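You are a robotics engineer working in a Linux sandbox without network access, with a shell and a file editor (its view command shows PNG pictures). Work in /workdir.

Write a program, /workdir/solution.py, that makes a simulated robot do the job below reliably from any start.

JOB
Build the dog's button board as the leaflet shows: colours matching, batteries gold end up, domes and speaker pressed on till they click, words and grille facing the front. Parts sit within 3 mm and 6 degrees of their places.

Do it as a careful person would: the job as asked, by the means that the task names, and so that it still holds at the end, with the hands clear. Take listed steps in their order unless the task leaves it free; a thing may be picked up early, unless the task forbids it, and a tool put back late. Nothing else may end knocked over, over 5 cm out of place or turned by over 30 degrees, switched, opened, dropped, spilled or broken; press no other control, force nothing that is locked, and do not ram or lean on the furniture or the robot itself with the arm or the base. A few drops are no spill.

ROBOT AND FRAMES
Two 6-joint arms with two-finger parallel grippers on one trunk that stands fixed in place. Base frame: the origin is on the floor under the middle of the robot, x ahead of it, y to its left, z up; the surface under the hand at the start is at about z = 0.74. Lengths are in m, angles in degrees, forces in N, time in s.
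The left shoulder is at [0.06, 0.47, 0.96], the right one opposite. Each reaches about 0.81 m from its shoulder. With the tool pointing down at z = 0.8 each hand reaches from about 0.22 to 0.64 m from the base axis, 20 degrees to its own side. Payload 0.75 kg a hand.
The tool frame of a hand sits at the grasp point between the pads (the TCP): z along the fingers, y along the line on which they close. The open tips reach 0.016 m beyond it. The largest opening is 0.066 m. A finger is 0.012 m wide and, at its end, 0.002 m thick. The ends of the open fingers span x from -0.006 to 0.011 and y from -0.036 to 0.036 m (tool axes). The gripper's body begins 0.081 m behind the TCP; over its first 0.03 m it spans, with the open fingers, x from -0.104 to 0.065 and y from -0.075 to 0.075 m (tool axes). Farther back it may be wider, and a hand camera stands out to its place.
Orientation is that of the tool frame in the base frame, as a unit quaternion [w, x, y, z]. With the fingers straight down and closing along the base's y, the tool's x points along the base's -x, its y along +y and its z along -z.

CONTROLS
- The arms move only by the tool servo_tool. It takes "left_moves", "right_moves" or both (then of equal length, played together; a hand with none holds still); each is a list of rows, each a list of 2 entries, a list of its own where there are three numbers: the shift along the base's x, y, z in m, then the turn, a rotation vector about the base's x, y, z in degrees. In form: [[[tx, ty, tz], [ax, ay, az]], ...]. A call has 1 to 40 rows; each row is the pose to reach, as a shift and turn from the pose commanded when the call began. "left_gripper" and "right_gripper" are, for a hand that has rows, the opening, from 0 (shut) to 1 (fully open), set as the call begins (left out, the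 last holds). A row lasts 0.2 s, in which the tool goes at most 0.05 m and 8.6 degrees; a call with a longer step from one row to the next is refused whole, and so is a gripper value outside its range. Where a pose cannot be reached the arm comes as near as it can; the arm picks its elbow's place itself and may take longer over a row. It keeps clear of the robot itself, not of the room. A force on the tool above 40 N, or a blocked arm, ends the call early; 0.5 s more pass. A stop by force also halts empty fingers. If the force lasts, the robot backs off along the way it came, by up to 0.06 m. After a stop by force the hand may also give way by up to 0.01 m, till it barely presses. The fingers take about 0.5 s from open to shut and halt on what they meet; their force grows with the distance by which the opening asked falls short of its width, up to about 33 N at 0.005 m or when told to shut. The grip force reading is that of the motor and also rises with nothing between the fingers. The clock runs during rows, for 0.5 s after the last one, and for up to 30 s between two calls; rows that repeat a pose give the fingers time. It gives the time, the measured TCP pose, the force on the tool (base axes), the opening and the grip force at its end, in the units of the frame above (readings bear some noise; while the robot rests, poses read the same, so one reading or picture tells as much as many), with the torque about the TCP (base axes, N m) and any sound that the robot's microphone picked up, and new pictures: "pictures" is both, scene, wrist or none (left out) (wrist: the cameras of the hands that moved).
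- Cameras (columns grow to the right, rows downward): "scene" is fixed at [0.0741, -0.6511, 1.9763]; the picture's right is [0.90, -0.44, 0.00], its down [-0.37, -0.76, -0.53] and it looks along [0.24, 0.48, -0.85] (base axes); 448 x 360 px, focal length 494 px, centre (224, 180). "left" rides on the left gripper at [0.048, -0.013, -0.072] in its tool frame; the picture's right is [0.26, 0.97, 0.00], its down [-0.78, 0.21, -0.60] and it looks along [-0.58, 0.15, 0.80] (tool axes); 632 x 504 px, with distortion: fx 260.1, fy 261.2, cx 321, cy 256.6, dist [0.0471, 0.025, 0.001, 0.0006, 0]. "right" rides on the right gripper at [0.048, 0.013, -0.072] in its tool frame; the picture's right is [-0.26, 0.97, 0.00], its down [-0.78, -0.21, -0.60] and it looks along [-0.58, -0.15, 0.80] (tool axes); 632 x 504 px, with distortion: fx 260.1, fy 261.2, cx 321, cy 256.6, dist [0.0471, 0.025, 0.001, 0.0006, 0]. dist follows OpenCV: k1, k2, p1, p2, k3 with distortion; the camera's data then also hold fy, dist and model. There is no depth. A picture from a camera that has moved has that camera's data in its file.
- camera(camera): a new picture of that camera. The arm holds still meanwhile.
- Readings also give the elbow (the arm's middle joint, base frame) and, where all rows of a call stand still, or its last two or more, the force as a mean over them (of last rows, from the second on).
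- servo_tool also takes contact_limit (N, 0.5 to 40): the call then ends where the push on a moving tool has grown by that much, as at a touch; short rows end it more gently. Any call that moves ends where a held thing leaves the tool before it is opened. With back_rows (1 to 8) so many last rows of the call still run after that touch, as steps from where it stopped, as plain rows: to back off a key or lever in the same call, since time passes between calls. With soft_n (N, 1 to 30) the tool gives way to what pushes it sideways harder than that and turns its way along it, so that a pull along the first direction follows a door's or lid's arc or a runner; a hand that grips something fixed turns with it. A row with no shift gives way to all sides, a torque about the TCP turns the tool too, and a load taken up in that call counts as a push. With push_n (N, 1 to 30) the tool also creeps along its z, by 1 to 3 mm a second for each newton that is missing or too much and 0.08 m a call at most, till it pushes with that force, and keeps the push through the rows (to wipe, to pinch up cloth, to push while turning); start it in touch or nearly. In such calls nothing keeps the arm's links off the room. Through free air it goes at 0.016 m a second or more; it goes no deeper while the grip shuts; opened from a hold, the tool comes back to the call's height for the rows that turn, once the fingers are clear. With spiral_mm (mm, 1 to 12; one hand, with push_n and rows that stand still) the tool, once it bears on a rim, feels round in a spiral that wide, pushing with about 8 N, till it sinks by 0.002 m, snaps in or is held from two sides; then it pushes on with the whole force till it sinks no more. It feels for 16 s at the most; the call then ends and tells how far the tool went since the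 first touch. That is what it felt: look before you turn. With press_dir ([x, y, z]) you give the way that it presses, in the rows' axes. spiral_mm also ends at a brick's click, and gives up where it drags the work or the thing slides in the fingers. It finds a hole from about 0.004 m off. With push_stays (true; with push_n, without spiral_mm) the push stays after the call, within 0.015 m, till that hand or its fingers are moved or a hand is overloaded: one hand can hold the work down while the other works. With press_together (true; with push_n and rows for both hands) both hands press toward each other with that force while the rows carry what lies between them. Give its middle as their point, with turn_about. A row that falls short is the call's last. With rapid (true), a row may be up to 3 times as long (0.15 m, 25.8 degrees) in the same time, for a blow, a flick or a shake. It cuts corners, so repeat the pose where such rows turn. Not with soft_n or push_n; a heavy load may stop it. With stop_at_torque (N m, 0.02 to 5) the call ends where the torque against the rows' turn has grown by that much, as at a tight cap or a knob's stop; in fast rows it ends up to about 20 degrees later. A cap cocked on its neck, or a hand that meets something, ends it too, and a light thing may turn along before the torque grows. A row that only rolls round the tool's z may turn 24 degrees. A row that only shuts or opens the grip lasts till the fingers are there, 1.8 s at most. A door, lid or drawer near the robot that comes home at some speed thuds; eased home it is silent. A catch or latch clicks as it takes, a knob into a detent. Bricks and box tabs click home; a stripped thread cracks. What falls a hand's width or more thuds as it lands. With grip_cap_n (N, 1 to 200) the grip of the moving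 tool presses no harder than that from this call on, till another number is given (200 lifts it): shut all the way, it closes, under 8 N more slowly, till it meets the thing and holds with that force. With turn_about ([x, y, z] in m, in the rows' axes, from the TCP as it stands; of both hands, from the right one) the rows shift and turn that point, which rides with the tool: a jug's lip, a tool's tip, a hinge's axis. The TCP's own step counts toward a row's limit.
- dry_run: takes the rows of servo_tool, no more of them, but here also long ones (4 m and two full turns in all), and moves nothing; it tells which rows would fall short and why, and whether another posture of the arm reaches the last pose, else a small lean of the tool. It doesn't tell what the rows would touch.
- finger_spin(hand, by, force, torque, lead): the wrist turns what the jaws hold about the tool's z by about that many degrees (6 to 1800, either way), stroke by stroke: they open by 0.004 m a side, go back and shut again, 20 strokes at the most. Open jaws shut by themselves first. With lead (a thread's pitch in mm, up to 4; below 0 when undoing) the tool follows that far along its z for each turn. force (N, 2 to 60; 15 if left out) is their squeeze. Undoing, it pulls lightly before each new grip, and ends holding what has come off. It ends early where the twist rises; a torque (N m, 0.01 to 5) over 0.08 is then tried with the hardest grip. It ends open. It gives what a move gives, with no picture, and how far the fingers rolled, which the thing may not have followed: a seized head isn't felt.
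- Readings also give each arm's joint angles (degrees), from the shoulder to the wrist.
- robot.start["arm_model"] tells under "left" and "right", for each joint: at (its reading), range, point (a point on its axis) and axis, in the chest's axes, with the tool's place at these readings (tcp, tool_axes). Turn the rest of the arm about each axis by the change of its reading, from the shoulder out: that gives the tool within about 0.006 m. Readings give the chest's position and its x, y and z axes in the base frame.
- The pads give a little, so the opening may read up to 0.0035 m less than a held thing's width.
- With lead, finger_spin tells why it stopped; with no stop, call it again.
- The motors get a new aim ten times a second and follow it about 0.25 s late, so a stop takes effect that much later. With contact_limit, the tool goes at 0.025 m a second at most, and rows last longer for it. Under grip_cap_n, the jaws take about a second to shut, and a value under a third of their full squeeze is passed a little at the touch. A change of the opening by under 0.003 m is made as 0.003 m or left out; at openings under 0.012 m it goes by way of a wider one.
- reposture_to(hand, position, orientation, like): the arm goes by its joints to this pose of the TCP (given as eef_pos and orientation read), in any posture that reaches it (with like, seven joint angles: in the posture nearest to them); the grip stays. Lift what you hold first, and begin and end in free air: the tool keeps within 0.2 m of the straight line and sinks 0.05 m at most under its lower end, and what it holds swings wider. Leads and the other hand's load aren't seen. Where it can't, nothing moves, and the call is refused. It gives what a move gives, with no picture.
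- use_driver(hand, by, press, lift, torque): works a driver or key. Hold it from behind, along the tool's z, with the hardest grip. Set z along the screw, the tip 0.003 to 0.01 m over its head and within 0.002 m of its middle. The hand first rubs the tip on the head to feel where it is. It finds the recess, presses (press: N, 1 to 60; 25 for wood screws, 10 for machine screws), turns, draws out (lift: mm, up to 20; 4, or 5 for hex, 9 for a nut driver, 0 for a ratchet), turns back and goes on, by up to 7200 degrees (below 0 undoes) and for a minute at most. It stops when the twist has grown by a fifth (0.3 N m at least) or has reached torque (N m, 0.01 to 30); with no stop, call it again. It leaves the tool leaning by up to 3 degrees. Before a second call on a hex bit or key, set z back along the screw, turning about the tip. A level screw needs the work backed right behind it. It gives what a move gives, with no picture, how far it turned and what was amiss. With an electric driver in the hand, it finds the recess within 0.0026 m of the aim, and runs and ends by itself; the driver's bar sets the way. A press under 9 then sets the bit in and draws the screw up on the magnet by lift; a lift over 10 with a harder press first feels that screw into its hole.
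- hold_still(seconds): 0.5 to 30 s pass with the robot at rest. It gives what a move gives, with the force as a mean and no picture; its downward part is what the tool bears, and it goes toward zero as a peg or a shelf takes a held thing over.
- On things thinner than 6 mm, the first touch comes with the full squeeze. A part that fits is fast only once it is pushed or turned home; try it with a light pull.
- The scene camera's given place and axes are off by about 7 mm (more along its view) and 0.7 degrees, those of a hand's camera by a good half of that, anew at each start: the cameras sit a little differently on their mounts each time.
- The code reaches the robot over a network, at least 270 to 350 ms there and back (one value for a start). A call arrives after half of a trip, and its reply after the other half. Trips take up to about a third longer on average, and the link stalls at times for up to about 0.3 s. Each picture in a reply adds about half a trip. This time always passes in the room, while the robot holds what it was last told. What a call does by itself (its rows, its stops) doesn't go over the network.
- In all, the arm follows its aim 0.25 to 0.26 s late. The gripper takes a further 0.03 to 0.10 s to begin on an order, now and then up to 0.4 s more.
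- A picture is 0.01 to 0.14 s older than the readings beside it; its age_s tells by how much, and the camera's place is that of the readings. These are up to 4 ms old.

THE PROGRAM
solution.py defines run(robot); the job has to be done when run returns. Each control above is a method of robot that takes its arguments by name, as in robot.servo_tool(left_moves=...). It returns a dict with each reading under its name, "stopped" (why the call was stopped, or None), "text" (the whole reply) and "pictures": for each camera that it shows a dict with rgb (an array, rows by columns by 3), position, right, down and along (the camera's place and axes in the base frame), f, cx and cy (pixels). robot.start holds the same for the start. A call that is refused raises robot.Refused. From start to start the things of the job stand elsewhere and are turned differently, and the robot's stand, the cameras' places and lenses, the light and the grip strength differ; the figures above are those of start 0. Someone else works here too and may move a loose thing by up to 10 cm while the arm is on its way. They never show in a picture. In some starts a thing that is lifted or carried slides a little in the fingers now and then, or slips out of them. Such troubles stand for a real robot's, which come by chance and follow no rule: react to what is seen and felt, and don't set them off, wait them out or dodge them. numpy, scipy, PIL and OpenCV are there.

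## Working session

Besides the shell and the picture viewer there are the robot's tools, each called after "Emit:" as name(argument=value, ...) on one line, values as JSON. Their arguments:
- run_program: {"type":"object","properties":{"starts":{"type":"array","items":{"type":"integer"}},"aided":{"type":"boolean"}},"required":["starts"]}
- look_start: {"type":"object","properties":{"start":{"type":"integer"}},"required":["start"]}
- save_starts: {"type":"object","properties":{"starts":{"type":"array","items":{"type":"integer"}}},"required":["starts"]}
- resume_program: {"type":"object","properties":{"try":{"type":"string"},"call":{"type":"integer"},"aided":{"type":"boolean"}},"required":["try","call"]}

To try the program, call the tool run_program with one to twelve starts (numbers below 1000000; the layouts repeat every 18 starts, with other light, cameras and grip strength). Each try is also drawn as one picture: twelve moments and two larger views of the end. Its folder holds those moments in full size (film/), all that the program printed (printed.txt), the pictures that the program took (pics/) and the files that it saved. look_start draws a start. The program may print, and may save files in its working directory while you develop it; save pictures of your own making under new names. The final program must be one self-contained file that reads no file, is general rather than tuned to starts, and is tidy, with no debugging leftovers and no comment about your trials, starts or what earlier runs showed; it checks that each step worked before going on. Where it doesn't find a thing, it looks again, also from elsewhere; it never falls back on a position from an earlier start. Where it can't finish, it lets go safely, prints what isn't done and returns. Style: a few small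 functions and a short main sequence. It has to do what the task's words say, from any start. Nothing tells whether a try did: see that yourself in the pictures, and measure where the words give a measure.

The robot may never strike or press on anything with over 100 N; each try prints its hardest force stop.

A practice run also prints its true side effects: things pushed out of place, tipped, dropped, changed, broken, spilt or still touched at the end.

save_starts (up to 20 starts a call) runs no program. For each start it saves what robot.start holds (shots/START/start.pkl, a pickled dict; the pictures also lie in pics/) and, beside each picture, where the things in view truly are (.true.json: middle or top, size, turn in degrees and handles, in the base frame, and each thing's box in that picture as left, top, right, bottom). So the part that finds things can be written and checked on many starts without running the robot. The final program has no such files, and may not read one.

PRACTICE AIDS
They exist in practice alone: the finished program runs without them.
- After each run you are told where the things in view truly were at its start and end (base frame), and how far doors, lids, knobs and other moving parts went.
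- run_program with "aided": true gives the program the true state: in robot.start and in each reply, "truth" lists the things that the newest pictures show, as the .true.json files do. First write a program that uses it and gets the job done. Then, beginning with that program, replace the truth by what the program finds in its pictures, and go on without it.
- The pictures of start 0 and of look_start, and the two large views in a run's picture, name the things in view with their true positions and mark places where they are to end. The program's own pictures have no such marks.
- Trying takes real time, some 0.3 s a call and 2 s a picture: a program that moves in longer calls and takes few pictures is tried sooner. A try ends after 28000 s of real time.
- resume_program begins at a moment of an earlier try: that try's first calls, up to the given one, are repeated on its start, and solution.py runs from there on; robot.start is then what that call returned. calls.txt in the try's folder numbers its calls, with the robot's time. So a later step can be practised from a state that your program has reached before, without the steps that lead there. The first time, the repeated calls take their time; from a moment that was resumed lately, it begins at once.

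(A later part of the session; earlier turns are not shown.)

Emit:
run_program(starts=[130,131,132,133,134,135])

```text
start 130: the program ran to its end; ended at 1984 s after 1158 calls; force stops 0; side effects: none; picture: runs/042_start130/film.png
truly, at the start (base frame, m): button board middle [0.57, 0.09, 0.749], turned -90.0 degrees; red button base middle [0.649, 0.306, 0.75], turned -81.0 degrees; short battery middle [0.359, 0.004, 0.753], turned -69.0 degrees; yellow button base middle [0.457, 0.412, 0.75], turned -82.0 degrees; short battery middle [0.622, 0.391, 0.753], turned 49.0 degrees; blue button base middle [0.54, 0.294, 0.75], turned -134.0 degrees; short battery middle [0.47, 0.251, 0.753], turned -18.0 degrees; green button base middle [0.454, 0.332, 0.75], turned 12.0 degrees; short battery middle [0.359, -0.177, 0.753], turned 64.0 degrees; orange button base middle [0.555, 0.423, 0.75], turned 41.0 degrees; short battery middle [0.361, -0.085, 0.753], turned 78.0 degrees; purple button base middle [0.736, 0.412, 0.75], turned -12.0 degrees; short battery middle [0.384, 0.253, 0.753], turned -90.0 degrees; red dome middle [0.45, -0.22, 0.751], turned -51.0 degrees; yellow dome middle [0.662, -0.219, 0.751], turned -109.0 degrees; blue dome middle [0.484, -0.084, 0.751], turned -91.0 degrees
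truly, at the end (base frame, m): button board middle [0.552, 0.102, 0.749], turned -87.0 degrees; red button base middle [0.567, 0.181, 0.761], turned -89.0 degrees; yellow button base middle [0.57, 0.104, 0.761], turned -76.0 degrees; blue button base middle [0.575, 0.026, 0.761], turned -121.0 degrees; green button base middle [0.489, 0.178, 0.761], turned -6.0 degrees; orange button base middle [0.493, 0.099, 0.761], turned -53.0 degrees; purple button base middle [0.496, 0.02, 0.761], turned -51.0 degrees; red dome middle [0.567, 0.181, 0.778], turned -85.0 degrees; yellow dome middle [0.57, 0.104, 0.778], turned -87.0 degrees; blue dome middle [0.575, 0.026, 0.778], turned -88.0 degrees; green dome middle [0.489, 0.178, 0.778], turned -86.0 degrees; orange dome middle [0.493, 0.099, 0.778], turned -87.0 degrees; purple dome middle [0.496, 0.02, 0.778], turned -86.0 degrees; little speaker middle [0.628, 0.105, 0.777], turned -90.0 degrees; forked post middle [0.525, 0.507, 0.796], turned -92.0 degrees; forked post middle [0.525, 0.567, 0.796], turned -84.0 degrees
the white speaker is not in its seat
something is in the way at the white speaker
something is in the way at the white speaker
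something is in the way at the white speaker
something is in the way at the white speaker
something is in the way at the white speaker
something is in the way at the white speaker
something is in the way at the white speaker
something is in the way at the white speaker
something is in the way at the white speaker
something is in the way at the white speaker
something is in the way at the white speaker
something is in the way at the white speaker
something is in the way at the white speaker
Stopped, as not every speaker could be fitted. Not fitted: {'base': 0, 'battery': 0, 'dome': 0, 'speaker': 1}

start 131: the program ran to its end; ended at 1469 s after 875 calls; force stops 0; side effects: none; picture: runs/042_start131/film.png
truly, at the start (base frame, m): button board middle [0.42, 0.14, 0.749], turned -90.0 degrees; red button base middle [0.48, 0.488, 0.75], turned -165.0 degrees; short battery middle [0.419, 0.507, 0.753], turned -150.0 degrees; yellow button base middle [0.32, 0.435, 0.75], turned -89.0 degrees; short battery middle [0.391, 0.334, 0.753], turned 161.0 degrees; blue button base middle [0.638, 0.467, 0.75], turned -46.0 degrees; short battery middle [0.32, 0.298, 0.753], turned 33.0 degrees; green button base middle [0.5, 0.387, 0.75], turned 89.0 degrees; short battery middle [0.232, -0.213, 0.753], turned 116.0 degrees; orange button base middle [0.407, 0.401, 0.75], turned -68.0 degrees; short battery middle [0.339, 0.365, 0.753], turned -90.0 degrees; purple button base middle [0.237, 0.426, 0.75], turned 179.0 degrees; short battery middle [0.285, 0.25, 0.753], turned -63.0 degrees; red dome middle [0.336, -0.133, 0.751], turned -70.0 degrees; yellow dome middle [0.508, -0.164, 0.751], turned -138.0 degrees; blue dome middle [0.305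, -0.048, 0.751], turned -87.0 degrees
truly, at the end (base frame, m): button board middle [0.42, 0.14, 0.749], turned -90.0 degrees; red button base middle [0.437, 0.219, 0.761], turned -126.0 degrees; yellow button base middle [0.437, 0.139, 0.761], turned -127.0 degrees; blue button base middle [0.437, 0.062, 0.761], turned -97.0 degrees; green button base middle [0.359, 0.218, 0.761], turned 60.0 degrees; orange button base middle [0.359, 0.14, 0.761], turned -108.0 degrees; purple button base middle [0.359, 0.062, 0.761], turned 128.0 degrees; red dome middle [0.437, 0.219, 0.778], turned -90.0 degrees; yellow dome middle [0.437, 0.139, 0.778], turned -88.0 degrees; blue dome middle [0.437, 0.062, 0.778], turned -90.0 degrees; green dome middle [0.359, 0.218, 0.778], turned -89.0 degrees; orange dome middle [0.359, 0.14, 0.778], turned -90.0 degrees; purple dome middle [0.359, 0.062, 0.778], turned -90.0 degrees; little speaker middle [0.498, 0.14, 0.774], turned -90.0 degrees; forked post middle [0.375, 0.557, 0.796], turned -92.0 degrees; forked post middle [0.375, 0.617, 0.796], turned -84.0 degrees

start 132: the program ran to its end; ended at 1560 s after 935 calls; force stops 0; side effects: none; picture: runs/042_start132/film.png
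truly, at the start (base frame, m): button board middle [0.52, 0.14, 0.749], turned -90.0 degrees; red button base middle [0.589, 0.492, 0.75], turned 53.0 degrees; short battery middle [0.339, 0.352, 0.753], turned 48.0 degrees; yellow button base middle [0.413, 0.339, 0.75], turned 179.0 degrees; short battery middle [0.323, 0.291, 0.753], turned -139.0 degrees; blue button base middle [0.606, 0.413, 0.75], turned -90.0 degrees; short battery middle [0.391, 0.082, 0.753], turned -73.0 degrees; green button base middle [0.725, 0.413, 0.75], turned -59.0 degrees; short battery middle [0.358, -0.144, 0.753], turned -179.0 degrees; orange button base middle [0.572, 0.33, 0.75], turned 44.0 degrees; short battery middle [0.492, 0.301, 0.753], turned -32.0 degrees; purple button base middle [0.448, 0.432, 0.75], turned -109.0 degrees; short battery middle [0.325, 0.012, 0.753], turned 34.0 degrees; red dome middle [0.42, -0.164, 0.751], turned -84.0 degrees; yellow dome middle [0.644, -0.169, 0.751], turned -120.0 degrees; blue dome middle [0.428, -0.029, 0.751], turned -91.0 degrees
truly, at the end (base frame, m): button board middle [0.518, 0.141, 0.749], turned -89.0 degrees; red button base middle [0.534, 0.22, 0.761], turned -36.0 degrees; yellow button base middle [0.535, 0.142, 0.761], turned 163.0 degrees; blue button base middle [0.536, 0.064, 0.761], turned -120.0 degrees; green button base middle [0.457, 0.218, 0.761], turned 90.0 degrees; orange button base middle [0.457, 0.14, 0.761], turned 14.0 degrees; purple button base middle [0.458, 0.062, 0.761], turned -137.0 degrees; red dome middle [0.534, 0.22, 0.778], turned -89.0 degrees; yellow dome middle [0.535, 0.142, 0.778], turned -89.0 degrees; blue dome middle [0.536, 0.064, 0.778], turned -89.0 degrees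; green dome middle [0.457, 0.218, 0.778], turned -88.0 degrees; orange dome middle [0.457, 0.14, 0.778], turned -87.0 degrees; purple dome middle [0.458, 0.062, 0.778], turned -87.0 degrees; little speaker middle [0.596, 0.142, 0.774], turned -89.0 degrees; forked post middle [0.475, 0.557, 0.796], turned -92.0 degrees; forked post middle [0.475, 0.617, 0.796], turned -84.0 degrees
the green dome is not where it was

start 133: the program ran to its end; ended at 1640 s after 978 calls; force stops 0; side effects: none; picture: runs/042_start133/film.png
truly, at the start (base frame, m): button board middle [0.52, 0.14, 0.749], turned -90.0 degrees; red button base middle [0.565, 0.33, 0.75], turned -47.0 degrees; short battery middle [0.347, 0.183, 0.757], turned -24.0 degrees; yellow button base middle [0.546, 0.431, 0.75], turned -88.0 degrees; short battery middle [0.391, 0.084, 0.753], turned -166.0 degrees; blue button base middle [0.703, 0.424, 0.75], turned -151.0 degrees; short battery middle [0.372, 0.322, 0.753], turned 6.0 degrees; green button base middle [0.357, 0.38, 0.75], turned -111.0 degrees; short battery middle [0.393, 0.153, 0.748], turned 87.0 degrees; orange button base middle [0.385, 0.48, 0.75], turned -173.0 degrees; short battery middle [0.321, 0.09, 0.753], turned 179.0 degrees; purple button base middle [0.456, 0.324, 0.75], turned -33.0 degrees; short battery middle [0.306, 0.014, 0.753], turned 6.0 degrees; red dome middle [0.424, -0.134, 0.751], turned -63.0 degrees; yellow dome middle [0.616, -0.143, 0.751], turned -133.0 degrees; blue dome middle [0.415, -0.053, 0.751], turned -89.0 degrees
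truly, at the end (base frame, m): button board middle [0.518, 0.14, 0.749], turned -90.0 degrees; red button base middle [0.537, 0.219, 0.761], turned -66.0 degrees; yellow button base middle [0.536, 0.141, 0.761], turned -129.0 degrees; blue button base middle [0.536, 0.063, 0.761], turned -170.0 degrees; green button base middle [0.457, 0.219, 0.761], turned -123.0 degrees; orange button base middle [0.458, 0.14, 0.761], turned 146.0 degrees; purple button base middle [0.458, 0.061, 0.761], turned -53.0 degrees; red dome middle [0.537, 0.219, 0.778], turned -90.0 degrees; yellow dome middle [0.536, 0.141, 0.778], turned -91.0 degrees; blue dome middle [0.536, 0.063, 0.778], turned -91.0 degrees; green dome middle [0.457, 0.219, 0.778], turned -89.0 degrees; orange dome middle [0.458, 0.14, 0.778], turned -90.0 degrees; purple dome middle [0.458, 0.061, 0.778], turned -89.0 degrees; little speaker middle [0.596, 0.14, 0.774], turned -90.0 degrees; forked post middle [0.475, 0.557, 0.796], turned -92.0 degrees; forked post middle [0.475, 0.617, 0.796], turned -84.0 degrees
the yellow dome has moved
something is in the way of setting the yellow dome down

start 134: the program ran to its end; ended at 1465 s after 918 calls; force stops 1, the hardest at 40 N; side effects: none; picture: runs/042_start134/film.png
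truly, at the start (base frame, m): button board middle [0.511, 0.137, 0.749], turned -89.0 degrees; red button base middle [0.597, 0.492, 0.75], turned -16.0 degrees; short battery middle [0.306, 0.249, 0.753], turned -69.0 degrees; yellow button base middle [0.443, 0.319, 0.75], turned -5.0 degrees; short battery middle [0.351, 0.438, 0.753], turned -32.0 degrees; blue button base middle [0.596, 0.404, 0.75], turned -78.0 degrees; short battery middle [0.317, 0.03, 0.753], turned 38.0 degrees; green button base middle [0.575, 0.319, 0.75], turned -47.0 degrees; short battery middle [0.504, 0.321, 0.753], turned 60.0 degrees; orange button base middle [0.491, 0.446, 0.75], turned -106.0 degrees; short battery middle [0.317, 0.12, 0.753], turned -69.0 degrees; purple button base middle [0.72, 0.419, 0.75], turned -14.0 degrees; short battery middle [0.368, -0.241, 0.753], turned 151.0 degrees; red dome middle [0.42, -0.158, 0.751], turned -71.0 degrees; yellow dome middle [0.65, -0.143, 0.751], turned -131.0 degrees; blue dome middle [0.43, -0.045, 0.751], turned -72.0 degrees
truly, at the end (base frame, m): button board middle [0.51, 0.137, 0.749], turned -89.0 degrees; red button base middle [0.528, 0.216, 0.761], turned 84.0 degrees; yellow button base middle [0.528, 0.137, 0.761], turned -23.0 degrees; blue button base middle [0.528, 0.06, 0.761], turned -118.0 degrees; green button base middle [0.449, 0.214, 0.761], turned -67.0 degrees; orange button base middle [0.449, 0.137, 0.761], turned -145.0 degrees; purple button base middle [0.45, 0.058, 0.761], turned -33.0 degrees; red dome middle [0.528, 0.216, 0.778], turned -89.0 degrees; yellow dome middle [0.528, 0.137, 0.778], turned -90.0 degrees; blue dome middle [0.528, 0.06, 0.778], turned -90.0 degrees; green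 dome middle [0.449, 0.214, 0.778], turned -89.0 degrees; orange dome middle [0.449, 0.137, 0.778], turned -88.0 degrees; purple dome middle [0.45, 0.058, 0.778], turned -89.0 degrees; little speaker middle [0.588, 0.138, 0.774], turned -90.0 degrees; forked post middle [0.475, 0.558, 0.796], turned -92.0 degrees; forked post middle [0.475, 0.618, 0.796], turned -84.0 degrees

start 135: the program ran to its end; ended at 1584 s after 992 calls; force stops 0; side effects: none; picture: runs/042_start135/film.png
truly, at the start (base frame, m): button board middle [0.57, 0.09, 0.749], turned -90.0 degrees; red button base middle [0.577, 0.274, 0.75], turned -86.0 degrees; short battery middle [0.38, 0.253, 0.753], turned -163.0 degrees; yellow button base middle [0.485, 0.336, 0.75], turned -148.0 degrees; short battery middle [0.371, 0.076, 0.753], turned 18.0 degrees; blue button base middle [0.773, 0.381, 0.75], turned -81.0 degrees; short battery middle [0.352, 0.167, 0.753], turned 76.0 degrees; green button base middle [0.456, 0.447, 0.75], turned 162.0 degrees; short battery middle [0.385, 0.292, 0.753], turned -123.0 degrees; orange button base middle [0.615, 0.356, 0.75], turned -66.0 degrees; short battery middle [0.423, -0.27, 0.753], turned 122.0 degrees; purple button base middle [0.383, 0.357, 0.75], turned 50.0 degrees; short battery middle [0.508, 0.264, 0.753], turned -52.0 degrees; red dome middle [0.486, -0.183, 0.751], turned -70.0 degrees; yellow dome middle [0.693, -0.195, 0.751], turned -146.0 degrees; blue dome middle [0.479, -0.102, 0.751], turned -80.0 degrees
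truly, at the end (base frame, m): button board middle [0.548, 0.105, 0.749], turned -86.0 degrees; red button base middle [0.562, 0.184, 0.761], turned -92.0 degrees; yellow button base middle [0.566, 0.107, 0.761], turned -163.0 degrees; blue button base middle [0.571, 0.028, 0.761], turned -107.0 degrees; green button base middle [0.484, 0.179, 0.761], turned 131.0 degrees; orange button base middle [0.489, 0.101, 0.761], turned -92.0 degrees; purple button base middle [0.493, 0.022, 0.761], turned 58.0 degrees; red dome middle [0.562, 0.184, 0.778], turned -85.0 degrees; yellow dome middle [0.566, 0.107, 0.778], turned -87.0 degrees; blue dome middle [0.571, 0.028, 0.778], turned -86.0 degrees; green dome middle [0.484, 0.179, 0.778], turned -88.0 degrees; orange dome middle [0.489, 0.101, 0.778], turned -86.0 degrees; purple dome middle [0.493, 0.022, 0.778], turned -85.0 degrees; little speaker middle [0.626, 0.109, 0.774], turned -86.0 degrees; forked post middle [0.525, 0.508, 0.796], turned -92.0 degrees; forked post middle [0.525, 0.568, 0.796], turned -84.0 degrees
the gold battery is not where it was
```

```bash
cd /workdir && ls runs/042_start130 && ls runs/042_start130/pics | tail -40 && tail -150 runs/042_start130/calls.txt | cut -c1-220
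```

```text
calls.txt
film
film.png
pics
printed.txt
solution.py
919_right.json
919_right.png
922_left.json
922_left.png
925_right.json
925_right.png
927_right.json
927_right.png
930_left.json
930_left.png
943_left.json
943_left.png
945_left.json
945_left.png
964_left.json
964_left.png
966_left.json
966_left.png
968_left.json
968_left.png
970_left.json
970_left.png
972_left.json
972_left.png
974_left.json
974_left.png
979_left.json
979_left.png
981_left.json
981_left.png
983_left.json
983_left.png
985_left.json
985_left.png
988_left.json
988_left.png
990_left.json
990_left.png
999_left.json
999_left.png
1009 1651.5 s servo_tool
1010 1653.1 s servo_tool
1011 1656.0 s servo_tool
1012 1657.6 s servo_tool
1013 1660.5 s servo_tool
1014 1662.1 s servo_tool
1015 1664.9 s servo_tool
1016 1666.6 s servo_tool
1017 1672.5 s servo_tool
1018 1674.2 s servo_tool
1019 1678.8 s servo_tool
1020 1680.4 s servo_tool
1021 1682.1 s servo_tool
1022 1683.2 s reposture_to
1023 1684.2 s reposture_to
1024 1685.3 s reposture_to
1025 1686.3 s reposture_to
1026 1687.8 s servo_tool
1027 1689.6 s servo_tool
1028 1695.4 s servo_tool
1029 1697.1 s servo_tool
1030 1699.9 s servo_tool
1031 1701.5 s servo_tool
1032 1704.5 s servo_tool
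1033 1706.1 s servo_tool
1034 1708.9 s servo_tool
1035 1710.5 s servo_tool
1036 1716.5 s servo_tool
1037 1718.1 s servo_tool
1038 1722.7 s servo_tool
1039 1724.3 s servo_tool
1040 1725.5 s servo_tool
1041 1726.6 s reposture_to
1042 1727.6 s reposture_to
1043 1728.6 s reposture_to
1044 1729.6 s reposture_to
1045 1731.1 s servo_tool
1046 1732.9 s servo_tool
1047 1735.7 s servo_tool
1048 1737.4 s servo_tool
1049 1740.3 s servo_tool
1050 1742.0 s servo_tool
1051 1744.8 s servo_tool
1052 1746.4 s servo_tool
1053 1749.2 s servo_tool
1054 1750.8 s servo_tool
1055 1756.8 s servo_tool
1056 1758.4 s servo_tool
1057 1763.1 s servo_tool
1058 1764.8 s servo_tool
1059 1766.5 s servo_tool
1060 1767.6 s reposture_to
1061 1768.6 s reposture_to
1062 1769.7 s reposture_to
1063 1771.3 s servo_tool
1064 1773.3 s servo_tool
1065 1778.0 s servo_tool
1066 1779.6 s servo_tool
1067 1782.4 s servo_tool
1068 1784.0 s servo_tool
1069 1786.9 s servo_tool
1070 1788.5 s servo_tool
1071 1791.5 s servo_tool
1072 1793.2 s servo_tool
1073 1799.2 s servo_tool
1074 1800.8 s servo_tool
1075 1805.3 s servo_tool
1076 1807.0 s servo_tool
1077 1808.7 s servo_tool
1078 1809.7 s reposture_to
1079 1810.7 s reposture_to
1080 1811.7 s reposture_to
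1081 1812.8 s reposture_to
1082 1814.2 s servo_tool
1083 1816.1 s servo_tool
1084 1818.9 s servo_tool
1085 1820.5 s servo_tool
1086 1823.3 s servo_tool
1087 1824.9 s servo_tool
1088 1827.9 s servo_tool
1089 1829.5 s servo_tool
1090 1832.3 s servo_tool
1091 1833.9 s servo_tool
1092 1840.0 s servo_tool
1093 1841.6 s servo_tool
1094 1846.1 s servo_tool
1095 1847.7 s servo_tool
1096 1849.4 s servo_tool
1097 1850.5 s reposture_to
1098 1851.5 s reposture_to
1099 1852.5 s reposture_to
1100 1853.9 s servo_tool
1101 1855.7 s servo_tool
1102 1858.8 s servo_tool
1103 1860.4 s servo_tool
1104 1863.2 s servo_tool
1105 1864.9 s servo_tool
1106 1867.7 s servo_tool
1107 1869.3 s servo_tool
1108 1872.2 s servo_tool
1109 1873.8 s servo_tool
1110 1879.8 s servo_tool
1111 1881.5 s servo_tool
1112 1886.0 s servo_tool
1113 1887.6 s servo_tool
1114 1888.8 s servo_tool
1115 1889.8 s reposture_to
1116 1891.0 s reposture_to
1117 1892.0 s reposture_to
1118 1893.1 s reposture_to
1119 1894.5 s servo_tool
1120 1896.3 s servo_tool
1121 1902.2 s servo_tool
1122 1903.8 s servo_tool
1123 1906.7 s servo_tool
1124 1908.3 s servo_tool
1125 1911.1 s servo_tool
1126 1912.7 s servo_tool
1127 1915.5 s servo_tool
1128 1917.2 s servo_tool
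1129 1923.1 s servo_tool
1130 1924.7 s servo_tool
1131 1929.3 s servo_tool
1132 1930.9 s servo_tool
1133 1932.7 s servo_tool
1134 1933.8 s reposture_to
1135 1934.8 s reposture_to
1136 1935.8 s reposture_to
1137 1937.3 s servo_tool
1138 1939.1 s servo_tool
1139 1942.1 s servo_tool
1140 1943.7 s servo_tool
1141 1946.5 s servo_tool
1142 1948.1 s servo_tool
1143 1950.9 s servo_tool
1144 1952.5 s servo_tool
1145 1955.3 s servo_tool
1146 1957.0 s servo_tool
1147 1962.9 s servo_tool
1148 1964.5 s servo_tool
1149 1969.1 s servo_tool
1150 1970.7 s servo_tool
1151 1972.4 s servo_tool
1152 1973.4 s reposture_to
1153 1974.5 s reposture_to
1154 1975.5 s reposture_to
1155 1976.5 s reposture_to
1156 1977.9 s servo_tool
1157 1979.8 s servo_tool
1158 1983.6 s servo_tool
```

View /workdir/runs/042_start130/film.png

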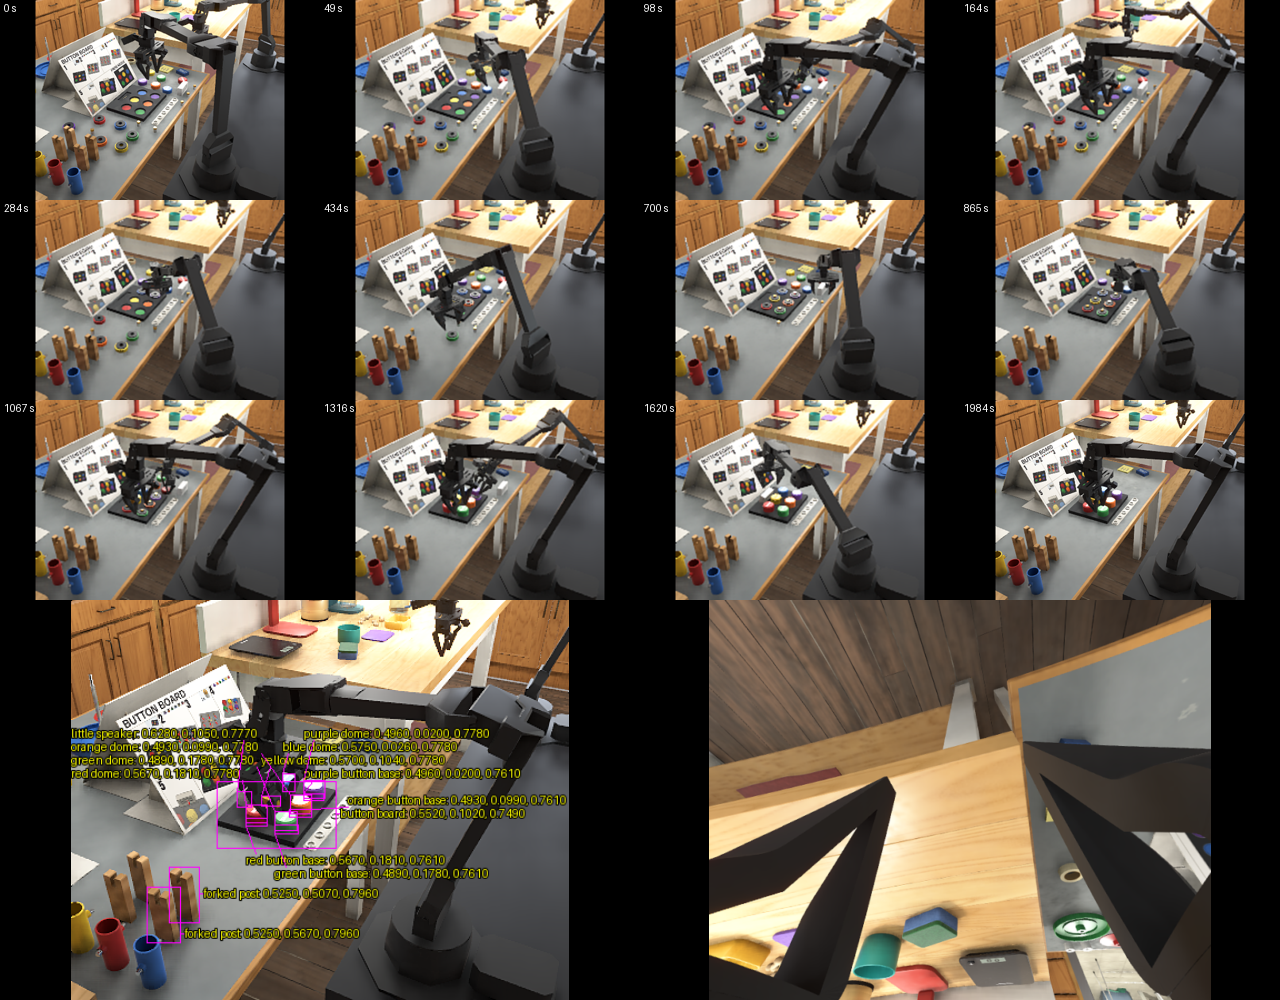

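```bash
cd /workdir && wc -l src/*.py && cat build.sh && cat src/h_*.py
```

```text
   107 src/a_geom.py
   214 src/b_arm.py
   167 src/c_vision.py
    50 src/d_board.py
    81 src/dev_log.py
   321 src/e_things.py
   137 src/f_plan.py
   139 src/g_moves.py
   229 src/h_bench.py
   381 src/i_job.py
    34 src/x1.py
    18 src/x10.py
    30 src/x2.py
    63 src/x3.py
    20 src/x4.py
    18 src/x5.py
    35 src/x6.py
    19 src/x7.py
     9 src/x8.py
    13 src/x9.py
  2085 total
#!/bin/bash
# ./build.sh            -> the plain program;   ./build.sh a b ... -> with src/a.py src/b.py appended
cd /workdir; cat src/[a-i]_*.py > solution.py
for f in "$@"; do cat src/$f.py >> solution.py; done
python3 -m py_compile solution.py
# ---------------------------------------------------------------- the work bench

# Views for the left arm, mirrored for the right: x and y from the board, distance, azimuth, tilt, ray.
BOARD_VIEWS = [(-21, 0, 300, 40, 0, 30), (-21, 0, 260, 5, -5, 38), (-21, 0, 230, -15, 15, 8),
               (-21, 0, 250, -45, 28, 8), (-21, 0, 280, -45, -20, 40), (-21, 0, 250, -80, 20, 8),
               (-21, 0, 250, -95, 0, 36), (-21, 0, 260, -145, -15, 8)]
TABLE_VIEWS = [(-200, 40, 280, -20, -20, 12), (-190, 130, 260, 15, 5, 10), (-200, 230, 300, -10, -20, 12),
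               (-190, 300, 260, 10, 0, 14), (-190, 400, 300, -25, -20, 12), (-70, 370, 280, 20, -20, 12),
               (-60, 220, 260, 0, -15, 12), (50, 250, 280, 10, 0, 10), (110, 380, 300, -20, -15, 14)]
SECOND_VIEWS = [(x, y, 230, 25, -10, 22) for x, y in ((-180, 0), (-170, 140), (-170, 270), (-50, 290), (80, 310))]
LEAFLET_VIEWS = [(110, 50, 300, 0, 10, 10), (110, 160, 280, -20, 10, 10)]
SEATS = {"base": 0.0, "battery": 4.0, "dome": 16.0}     # a part's foot above its socket's floor
SLOT = np.array([78.15, 0.0, SOCKET_FLOOR - TABLE])
SUNK = {"base": 3.5, "battery": 8.5, "dome": 4.5, "speaker": 5.5}       # lower than this, it is in
COUNTS = {"base": 6, "battery": 6, "dome": 6, "speaker": 1}


class Board:
    """The board, its sockets by colour, and the parts fitted to it, which move with it."""

    def __init__(self, pose, sockets):
        self.pose, self.sockets, self.parts = pose, sockets, []
        self.clicked = set()        # the names of the parts that were heard to click home
        self.presses = Counter()    # how often each has been pressed since it was put on

    @property
    def slot(self):
        return self.pose @ shift(*SLOT)

    def traces(self, shot, pose):
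        for colour, socket in self.sockets.items():
            stack = [part for part in self.parts if part.colour == colour]
            if stack:
                yield from stack[-1].traces(shot, pose @ shift(*socket) @ shift(z=SEATS[stack[-1].kind]))
            else:
                yield *shot.outline(apply(pose, socket + DISC)), colour

    def spot(self, shots):
        """Rough poses that put at least four sockets under patches of their colours."""
        for shot in shots:
            patches = [(socket, middle) for colour, socket in self.sockets.items()
                       for middle, narrow, wide in shot.blobs(colour, BOARD_TOP + 6) if 32 < narrow and wide < 85]
            for (a, at), (b, bt) in combinations(patches, 2):
                pose = shift(*at[:2], self.pose[Z, 3]) @ turn(Z, bearing(bt - at) - bearing(b - a)) @ shift(*-a[:2])
                if sum(norm((apply(pose, socket)[0] - middle)[:2]) < 12 for socket, middle in patches) >= 4:
                    yield pose

    def follow(self, shots):
        """Keep up with the board as it slides. Returns False if the pictures show that it has gone."""
        before, found = self.pose, False
        for self.pose in chain([before], self.spot(shots)):
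            shares = fit(self, shots, (3, 3, 0.5, 0, 0, 1.5), 12)
            if found := max(shares, default=0) > 0.45:
                break
        self.pose = shift(z=before[Z, 3] - self.pose[Z, 3]) @ self.pose if found else before
        for part in self.parts:
            part.pose = self.pose @ inv(before) @ part.pose
        return found or not len(shares)

    def covers(self, thing):
        return (abs(apply(inv(self.pose), thing.middle)[0, :2]) < BOARD[-1, :2]).all()

    def seats(self, thing):
        """The free poses in which a part would be in its place."""
        if thing.kind == "speaker":
            return self.slot[None]
        taken = [part.pose[:3, 3] for part in self.parts if part.kind == thing.kind and part is not thing]
        seats = [self.pose @ shift(*socket) @ shift(z=SEATS[thing.kind])
                 for colour, socket in self.sockets.items() if thing.colour in (colour, "gold")]
        yaws = [0] if thing.kind == "dome" else range(0, 360, 10)
        return np.array([seat @ turn(Z, yaw) for seat in seats for yaw in yaws
                         if all(norm(seat[:3, 3] - place) > 20 for place in taken)])

    def seat(self, thing):
        """The seat that is nearest to a part."""
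        return min(self.seats(thing), key=lambda seat: norm(gap(seat, thing.pose)))

    def fault(self, thing):
        """What keeps a part from being home: it is "out", "high" or "askew"; or None."""
        miss, snaps = gap(self.seat(thing), thing.pose), thing.kind in ("dome", "speaker")
        tilt = norm((thing.pose - self.pose)[:3, Z]) * 180 / np.pi
        if norm(miss[:2]) > 3.5 or miss[Z] > SUNK[thing.kind] or tilt > (8 if thing.kind == "battery" else 4):
            return "out"
        if str(thing) not in self.clicked if snaps else miss[Z] > 3.5:
            cocked = thing.kind == "speaker" and (abs(miss[5]) > 2.8 or self.presses[str(thing)] and miss[Z] > 2.5)
            return "out" if cocked or self.presses[str(thing)] > 1 else "high"
        return "askew" if thing.kind == "dome" and (abs(miss[5]) > 3 or not thing.known) else None


class Bench:
    """The two arms, and what is known of the table before them."""

    def __init__(self, robot):
        self.arms = [Arm(robot, side) for side in ("left", "right")]
        self.busy = set(self.arms)
        self.things, self.leaflet = [], None
        self.stops = []         # where parts were set down since the last one was fitted
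        self.heights = np.full(GRID.shape[:2], TABLE + 210)

    def terrain(self, *without):
        heights = self.heights.copy()
        if self.leaflet is not None:
            raise_to(heights, apply(self.board.pose, BOARD))
        for thing in self.things:
            if thing not in without:
                raise_to(heights, thing.solid)
        return Terrain(heights)

    def park(self, arm):
        home = shift(330, arm.shoulder[1], 1030) @ downward(0, 0)
        arm.move(*route(arm, self.terrain(), home, hand(OPEN)), step=40)
        self.busy.discard(arm)

    def go(self, arm, pose, terrain, points, **options):
        """Take one arm to a pose, with the other out of its way."""
        for other in self.busy - {arm}:
            self.park(other)
        self.busy.add(arm)
        arm.move(*route(arm, terrain, pose, points), step=40, **options)

    def look(self, arm, target, distance, azimuth, tilt, ray):
        terrain = self.terrain()
        pose = lookout(arm, terrain, target, distance, azimuth, tilt, ray)
        self.go(arm, pose, terrain, hand(OPEN), opening=OPEN)
        shot = Shot(arm)
        return shot if self.leaflet is None else shot.without(apply(self.leaflet, LEAFLET))

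    def looks(self, views):
        """The pictures of those views that an arm can get to."""
        shots = []
        for view in views:
            with suppress(Trouble):
                shots.append(self.look(*view))
        return shots

    def overlook(self, *arms):
        """Pictures of the whole board."""
        middle = apply(self.board.pose, SOCKETS).mean(0)
        return self.looks((arm, middle, 270, arm.heading(middle) / 2, 12, 10) for arm in arms)

    def tour(self, views):
        """Pictures from both hands of the places round the board."""
        return self.looks((arm, (self.board.pose @ shift(x, side * y))[:3, 3], distance, side * azimuth, tilt, ray)
                          for arm, side in zip(self.arms, (1, -1)) for x, y, distance, azimuth, tilt, ray in views)

    def circle(self, target, distance):
        """Pictures of a place from four sides."""
        arm = min(self.arms, key=lambda arm: norm(arm.shoulder - target))
        return self.looks((arm, target, distance, arm.heading(target) + swing, tilt, ray)
                          for swing, tilt, ray in ((0, 15, 10), (50, 0, 28), (0, -15, 10), (-50, 0, 28)))

    def find_board(self):
        for distance, y, x in product((380, 440), (70, -60, 200), (490, 400, 580)):
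            with suppress(Trouble):
                found = spot_board(self.look(self.arms[0], np.array([x, y, TABLE]), distance, -15, 15, 8))
                if found:
                    return Board(*found)
        raise Trouble("the board was not found")

    def survey(self):
        """Look the table over, calibrate the arms on it, and find the parts."""
        for arm in self.arms:
            arm.relax()
        board = self.board = self.find_board()
        self.heights = np.maximum(fixtures(board.pose @ shift(120)), TABLE + 100)
        self.heights[GRID[..., Y] < board.pose[Y, 3] - 500] = NEXT_TABLE
        shots = self.tour(BOARD_VIEWS + TABLE_VIEWS)
        for window in (60, 20, 8):
            calibrate(self.arms, shots, board, [], window)
        try:
            leaflet = find_leaflet(shots, board.pose)
        except Trouble:
            leaflet = find_leaflet(self.tour(LEAFLET_VIEWS), board.pose)
        masked = [shot.without(apply(board.pose @ leaflet, LEAFLET)) for shot in shots]
        self.things = detect(masked, guesses(masked, TABLE), [])
        rounds = [thing for thing in self.things if thing.kind in ("base", "dome")]
        calibrate(self.arms, shots, board, rounds, 6, by_fingers=True)
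        self.leaflet = board.pose @ leaflet
        shots = [shot.without(apply(self.leaflet, LEAFLET)) for shot in shots]
        self.update(shots)
        if any(map(self.missing, COUNTS)):
            shots += self.tour(SECOND_VIEWS)
            self.update(shots)
        self.bare, clutter = find_clutter(shots, board.pose, self.leaflet, self.things)
        self.heights = np.maximum(clutter, fixtures(self.leaflet))

    def update(self, shots):
        """Bring the list of loose parts into line with new pictures."""
        self.board.follow(shots)
        for thing in [thing for thing in self.things if not thing.fitted]:
            shares = fit(thing, nearest(shots, thing), thing.freedom)
            if len(shares) > 1 and (np.median(shares) < 0.6 if thing.kind == "speaker" else shares.max() < 0.5):
                self.things.remove(thing)
        perched = [thing for floor in (BOARD_TOP - 3, BOARD_TOP + 12) for thing in guesses(shots, floor)]
        perched += [Thing("speaker", "white", self.board.slot @ shift(z=2) @ turn(Y, lean)) for lean in (0, -12, 12)]
        self.things = detect(shots, [*guesses(shots, TABLE), *filter(self.board.covers, perched)], self.things)
        if self.missing("base") or self.missing("dome"):        # one may lean on something
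            leaning = [thing for thing in guesses(shots, TABLE + 10) if thing.kind in ("base", "dome")]
            self.things = detect(shots, leaning, self.things)
        for thing in self.things:
            if thing.kind == "dome" and not thing.fitted:
                thing.known |= read_word(thing, nearest(shots, thing))

    def doubt(self, kind):
        """Forget the loose parts of a kind, and the low clutter round them, which may have been seen wrongly."""
        for thing in self.loose(kind):
            self.things.remove(thing)
            low = (norm(GRID - thing.middle[:2], axis=-1) < 80) & (self.heights < TABLE + 40)
            self.heights[low] = fixtures(self.leaflet)[low]

    def loose(self, kind):
        return [thing for thing in self.things if thing.kind == kind and not thing.fitted]

    def missing(self, kind):
        return COUNTS[kind] - sum(thing.kind == kind for thing in self.things)

    def due(self, kind):
        """How many parts of a kind are still to be fitted."""
        return len(self.loose(kind)) + self.missing(kind)

    def search(self, kind, place):
        """Look for the missing parts of a kind: round a place first, then all over the table."""
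        looks = (lambda: self.circle(place, 240), lambda: self.tour(BOARD_VIEWS[2::2] + TABLE_VIEWS),
                 lambda: self.tour(SECOND_VIEWS))
        for look in looks:
            if self.missing(kind):
                self.update(look())
```

```bash
cd /workdir && cat src/i_job.py
```

```text
# ---------------------------------------------------------------- handling a part

PUSHES = {"base": [9], "battery": [9], "dome": [9, 14, 19, 23, 27]}
PRESSES = {"battery": [6, 12], "dome": [8, 14, 20, 25, 30, 34], "speaker": [8, 14, 20, 25, 30, 34]}


def recognise(thing, shots, spread, least=0.5):
    """Fit a part to close pictures. Returns whether it is there."""
    shares = fit(thing, shots, spread, 10)
    found = len(shares) > 0 and (np.median if thing.kind == "speaker" else max)(shares) > least
    if found and thing.kind == "dome":
        thing.known |= read_word(thing, shots)
    return found


def sight(thing, shot):
    """Fit a loose part to a close picture, as it rested or else leaning on something."""
    start = thing.pose
    if recognise(thing, [shot], thing.freedom * [1, 1, 0, 0, 0, 1]):
        return True
    thing.pose = start
    return recognise(thing, [shot], np.maximum(thing.freedom, [0, 0, 4, 8, 8, 0]), 0.7)


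def check_hold(thing, move):
    """Follow a held part with the hand; the fingers close further once it is gone."""
    thing.pose = move.arm.tool() @ inv(move.grip)
    if move.arm.opening < move.width - 7:
        raise Lost(f"the {thing} slipped out")


def pick(bench, thing, move):
    """Close the fingers on a part, and note the grip that they got."""
    arm = move.arm
    bench.go(arm, arm.over(thing.pose @ move.grip, HOVER), bench.terrain(), hand(OPEN), opening=OPEN)
    before = thing.pose
    if not sight(thing, Shot(arm)):
        raise Lost(f"the {thing} is not where it was")
    if norm(gap(before, thing.pose)) > 8:
        raise Trouble(f"the {thing} has moved")
    tool = thing.pose @ move.grip
    arm.move(arm.over(tool, 30), opening=jaws(move.width))
    if not arm.descend(tool):
        raise Lost(f"something is in the way at the {thing}")
    arm.rest(4, opening=0)
    if not -6 < arm.opening - move.width < 1.5:
        raise Lost(f"the fingers missed the {thing}")
    held = inv(arm.tool()) @ thing.pose
    held[Y, 3] = inv(move.grip)[Y, 3]
    move.grip = inv(held)


def inspect(thing, move, shot):
    """Measure the grip on a held part, which may have slid or swung between the fingers."""
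    check_hold(thing, move)
    tool, expected = move.arm.tool(), thing.pose
    spread = np.array([2, 2, 0.7, 1, 1, thing.kind == "speaker" or not thing.upright])
    share = fit(thing, [shot], spread).sum()
    best, pose = max(share + 0.15, 0.75), thing.pose if share > 0.45 else expected
    for x, z, swing in sorted(product((0, -8, 8, -16, 16), (0, 8, 16), (0, -18, 18)), key=norm):
        if best < 0.8:
            thing.pose = tool @ shift(x, 0, z) @ inv(PAD) @ turn(Y, swing) @ PAD @ inv(move.grip)
            share = fit(thing, [shot], 4 * (spread > 0), 10).sum()
            best, pose = (share, thing.pose) if share > best else (best, pose)
    thing.pose = pose
    if thing.kind == "dome":
        thing.known |= read_word(thing, [shot])
    move.grip = inv(thing.pose) @ tool


def rim(thing, move):
    """The tool's pose at which a held part begins to enter its place."""
    return shift(z=ENTRY[thing.kind] * move.final) @ move.tool


def carry(bench, thing, move):
    """Bring a held part over its target and look at both. Returns whether they are as expected."""
    arm, board, aim = move.arm, bench.board, move.tool
    load = np.vstack([hand(move.width), apply(inv(move.grip), SOLIDS[thing.kind][::3])])
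    bench.go(arm, arm.over(rim(thing, move), 34), bench.terrain(thing), load)
    shot, before = Shot(arm), board.pose
    inspect(thing, move, shot)
    if move.final:
        board.follow([shot.without(thing.solid)])
        move.target = board.pose @ inv(before) @ move.target
    return norm(gap(aim, move.tool)) < 6


def enter_slot(board, move, slack):
    """Dip the leaning speaker's corner into the slot and draw it into the slot's corner.

    Returns whether it then sinks in; it rights itself when it is let go.
    """
    arm = move.arm
    for way in board.pose[:2, [Y, X]].T:
        arm.slide(*way * np.sign(way @ move.target[:2, Z]) * 4.5)
    before = (arm.tool() - move.tool)[Z, 3]
    arm.push([6, 9])
    after = (arm.tool() - move.tool)[Z, 3]
    return after < 2.3 + slack or after < min(before - 1, 3.5)


def put(bench, thing, move, attempt=0):
    """Lower a held part onto its target and push it home. Returns False if it stays too high."""
    arm, clicks, speaker = move.arm, move.arm.clicks, thing.kind == "speaker"

    def sunk():
        return arm.clicks > clicks or (arm.tool() - move.tool)[Z, 3] < SUNK[thing.kind]

    arm.descend(rim(thing, move), (4.5 if speaker else ENTRY[thing.kind]) if move.final else 2.5)
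    check_hold(thing, move)
    if not move.final:
        return (arm.tool() - move.tool)[Z, 3] < 3.5
    if speaker:
        return enter_slot(bench.board, move, 2.2 * bool(attempt))
    if not sunk():
        arm.push([6])
    if sunk() and arm.clicks == clicks:
        arm.push(PUSHES[thing.kind])
    return sunk()


def let_go(arm, opening):
    """Open the fingers and draw them up clear, rocking them if a tip is caught."""
    arm.relax()
    arm.rest(3, opening=opening)
    clear = arm.raised(arm.tool(), np.clip(TABLE + 140 - arm.tool()[Z, 3], 1, HOVER))
    for rock in (0, 12, -12, 0):
        with suppress(Trouble):
            return arm.move(clear @ turn(Y, rock), step=10)


def measure(board, thing, shots):
    """Find from pictures how a part sits in its seat. Returns whether it is there."""
    board.follow([shot.without(1.1 * (thing.solid - thing.middle) + thing.middle) for shot in shots])
    seated = replace(thing, pose=board.seat(thing), fitted=True)
    found = recognise(seated, shots, (1, 1, 3, 3, 3, 2 * (thing.kind == "speaker")), 0.65)
    if found:
        thing.pose, thing.known = seated.pose, seated.known
    return found


def examine(bench, thing, shots):
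    """Measure how a part sits, and look closer if it seems to be out of its seat."""
    if not measure(bench.board, thing, shots) or bench.board.fault(thing) == "out":
        if not measure(bench.board, thing, bench.circle(thing.middle, 170)):
            raise Lost(f"the {thing} is not in its seat")


def verify(bench, thing, arm, final=True):
    """Check with pictures where a part is that was just let go."""
    arm.rest(2, opening=OPEN)
    shot = Shot(arm)
    if final:
        examine(bench, thing, [shot] + bench.overlook(arm))
    elif not sight(thing, shot):
        raise Lost(f"the {thing} is not where it was put")


def deliver(bench, thing, move, planned):
    """Get a held part to its target, or to another if need be. Returns the move that was made."""
    for attempt in range(5):
        if norm(gap(planned, move.tool)) > 8 or np.isnan(move.arm.joints(move.tool, SPARE / 3)).any():
            move = plan(bench, thing, holding=move)
            planned = move.tool
        if move.cost == np.inf:
            raise Trouble(f"the {thing} can't be brought on in this grip")
        if not carry(bench, thing, move):
            continue
        if put(bench, thing, move, attempt):
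            return move
        move.arm.move(move.arm.raised(move.arm.tool(), HOVER), step=12)
        if not move.final:
            bench.bare &= norm(GRID - thing.middle[:2], axis=-1) > 20
            raise Trouble(f"something is in the way of setting the {thing} down")
    raise Trouble(f"the {thing} would not go in")


def transfer(bench, thing, move):
    """Take a part to the move's target; if it cannot get there, put it back."""
    arm, planned = move.arm, move.tool
    pick(bench, thing, move)
    origin, clicks = thing.pose, arm.clicks
    bench.board.clicked.discard(str(thing))
    bench.board.presses[str(thing)] = 0
    try:
        arm.move(arm.raised(arm.tool(), 30), step=12)
        inspect(thing, move, Shot(arm))
        move = deliver(bench, thing, move, planned)
    except Trouble:
        arm.rest(3)
        check_hold(thing, move)
        back = replace(move, target=origin, final=False)
        carry(bench, thing, back)
        put(bench, thing, back)
        thing.pose = origin
        raise
    if arm.clicks > clicks:
        bench.board.clicked.add(str(thing))
    let_go(arm, jaws(move.width))
    thing.pose = move.target
    verify(bench, thing, arm, move.final)


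def press(bench, thing):
    """Press on the top of a part with shut fingertips."""
    azimuth, tilt = np.array(list(product(range(-90, 91, 10), range(0, 51, 5)))).T
    top = thing.middle + thing.middle - thing.pose[:3, 3]
    tools, terrain = shift(*top) @ downward(azimuth, tilt) @ shift(-2.5, 0, -16), bench.terrain(thing)
    costs = np.array([effort(arm, terrain, tools, 0) for arm in bench.arms])
    if costs.min() == np.inf:
        raise Trouble(f"there is no room to press on the {thing}")
    a, k = np.unravel_index(costs.argmin(), costs.shape)
    arm, clicks = bench.arms[a], bench.arms[a].clicks
    bench.go(arm, arm.over(tools[k], 34), bench.terrain(), hand(OPEN), opening=0)
    arm.descend(tools[k], 2.5)
    if arm.clicks == clicks:
        arm.push(PRESSES[thing.kind])
    bench.board.presses[str(thing)] += 1
    if arm.clicks > clicks:
        bench.board.clicked.add(str(thing))
    arm.move(arm.raised(arm.tool(), HOVER - 12), step=10)
    verify(bench, thing, arm)


def twist(bench, thing, move):
    """Turn a dome on its seat until its word is square to the front."""
    seated = replace(thing, fitted=True)
    pick(bench, seated, move)
    angle = gap(seated.pose, bench.board.seat(thing))[5]
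    angles = np.linspace(0, angle, 4 + int(abs(angle) / 5))[1:]
    move.arm.creep(seated.pose @ turn(Z, angles) @ inv(seated.pose) @ move.arm.tool())
    let_go(move.arm, jaws(move.width))
    verify(bench, thing, move.arm)


def face_speaker(bench, speaker):
    """Look at the speaker's broad faces until its grille is seen."""
    if abs(speaker.pose[Z, X]) > 0.7:
        speaker.known = read_grille(speaker, bench.circle(speaker.middle, 170))
        return
    arms = sorted(bench.arms, key=lambda arm: norm(arm.shoulder - speaker.middle))
    for arm, side in product(arms, (1, -1)):
        with suppress(Trouble):
            if not speaker.known:
                shot = bench.look(arm, speaker.middle, 150, bearing(side * speaker.pose[:3, X]), 5, 40)
                fit(speaker, [shot], speaker.freedom / 3)
                speaker.known = read_grille(speaker, [shot])


# ---------------------------------------------------------------- the job

def advance(bench, thing, move):
    """Take a part one step nearer to being home."""
    board = bench.board
    fault = board.fault(thing)
    if fault == "out":
        transfer(bench, thing, move)
        bench.stops.append(thing.middle)
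    elif fault == "high":
        press(bench, thing)
    elif fault == "askew":
        twist(bench, thing, move)
    if not board.fault(thing):
        thing.fitted, thing.pose = True, board.seat(thing)
        board.parts.append(thing)
        bench.stops.clear()


def recover(bench, thing, move, trouble):
    """After a step that failed, free the hands, and forget a part that is gone."""
    print(trouble)
    for arm in bench.busy:
        with suppress(Trouble):
            if abs(arm.opening - move.width) < 4:
                arm.feel()
            let_go(arm, max(arm.opening, jaws(move.width)))
    if isinstance(trouble, Lost):
        bench.things.remove(thing)
    elif move.final:
        bench.board.follow(bench.overlook(move.arm))
    else:
        bench.update(bench.circle(move.target[:3, 3], 240))


def options(bench, kind):
    """The next move for each loose part of a kind that can be got on with."""
    for thing in bench.loose(kind):
        if kind == "speaker" and not thing.known:
            face_speaker(bench, thing)
    moves = {thing: plan(bench, thing) for thing in bench.loose(kind)}
    return {thing: move for thing, move in moves.items()
            if move.cost < np.inf or bench.board.fault(thing) in ("high", None)}


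def choose(costs, last):
    """The part to go on with: the most awkward, unless that had better wait for more room."""
    fair = [thing for thing in costs if costs[thing] < 12] or [min(costs, key=costs.get)]
    return last if last in fair else max(fair, key=costs.get)


def fit_all(bench, kind):
    """Fit the parts of one kind."""
    thing, place, tries = None, bench.board.pose[:3, 3], 4 * COUNTS[kind] + 10
    while bench.due(kind):
        if tries <= 0:
            raise Trouble(f"not every {kind} could be fitted")
        bench.search(kind, place)
        moves = options(bench, kind)
        tries -= 1 if moves else 9
        if not moves:
            bench.doubt(kind)
            continue
        thing = choose({other: move.cost for other, move in moves.items()}, thing)
        move, tool = moves[thing], thing.pose @ moves[thing].grip
        try:
            advance(bench, thing, move)
        except Trouble as trouble:
            recover(bench, thing, move, trouble)
            move.arm.failed.append((tool, 3 if isinstance(trouble, Blocked) else 1))
            place = np.r_[thing.middle[:2], TABLE]


def review(bench, kind):
    """Look at the fitted parts of a kind from both sides, and count those as loose that are not right."""
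    board, shots = bench.board, bench.overlook(*bench.arms)
    for thing in [part for part in board.parts if part.kind == kind]:
        try:
            examine(bench, thing, shots)
            thing.fitted = not board.fault(thing)
        except Lost:
            thing.fitted = False
            bench.things.remove(thing)
        if thing.fitted:
            thing.pose = board.seat(thing)
        else:
            board.parts.remove(thing)


def complete(bench, kind):
    """Carry out one step of the leaflet, and check it."""
    fit_all(bench, kind)
    review(bench, kind)
    fit_all(bench, kind)


def draw_near(bench):
    """If the slot lies at the end of both arms' reach, slide the board a little closer by a base."""
    board, start = bench.board, bench.board.slot[:2, 3]
    shoulder = min((arm.shoulder[:2] for arm in bench.arms), key=lambda point: norm(point - start))
    goal = start + (shoulder - start) * np.clip(norm(shoulder - start) - 665, 0, 28) / norm(shoulder - start)
    for _ in range(3):
        way = goal - board.slot[:2, 3]
        base = min((part for part in board.parts if part.kind == "base"),
                   key=lambda part: norm(part.middle[:2] - shoulder))
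        if way @ (goal - start) <= 12 * norm(goal - start) or (move := plan(bench, base)).cost == np.inf:
            break
        with suppress(Trouble):
            pick(bench, replace(base), move)
            move.arm.move(shift(*way, -3) @ move.arm.tool(), step=4)
            move.arm.push(PUSHES["base"])
        let_go(move.arm, OPEN)
        bench.bare &= np.roll(bench.bare, np.int32(way / CELL), (0, 1))     # the tray may be pushed along
        complete(bench, "base")


def run(robot):
    bench = Bench(robot)
    try:
        bench.survey()
        complete(bench, "base")
        complete(bench, "battery")
        draw_near(bench)
        complete(bench, "dome")
        complete(bench, "speaker")
        complete(bench, "dome")
    except Trouble as trouble:
        print(f"Stopped, as {trouble}. Not fitted:", {kind: bench.due(kind) for kind in COUNTS})
    for arm in list(bench.busy):
        with suppress(Trouble):
            bench.park(arm)
```

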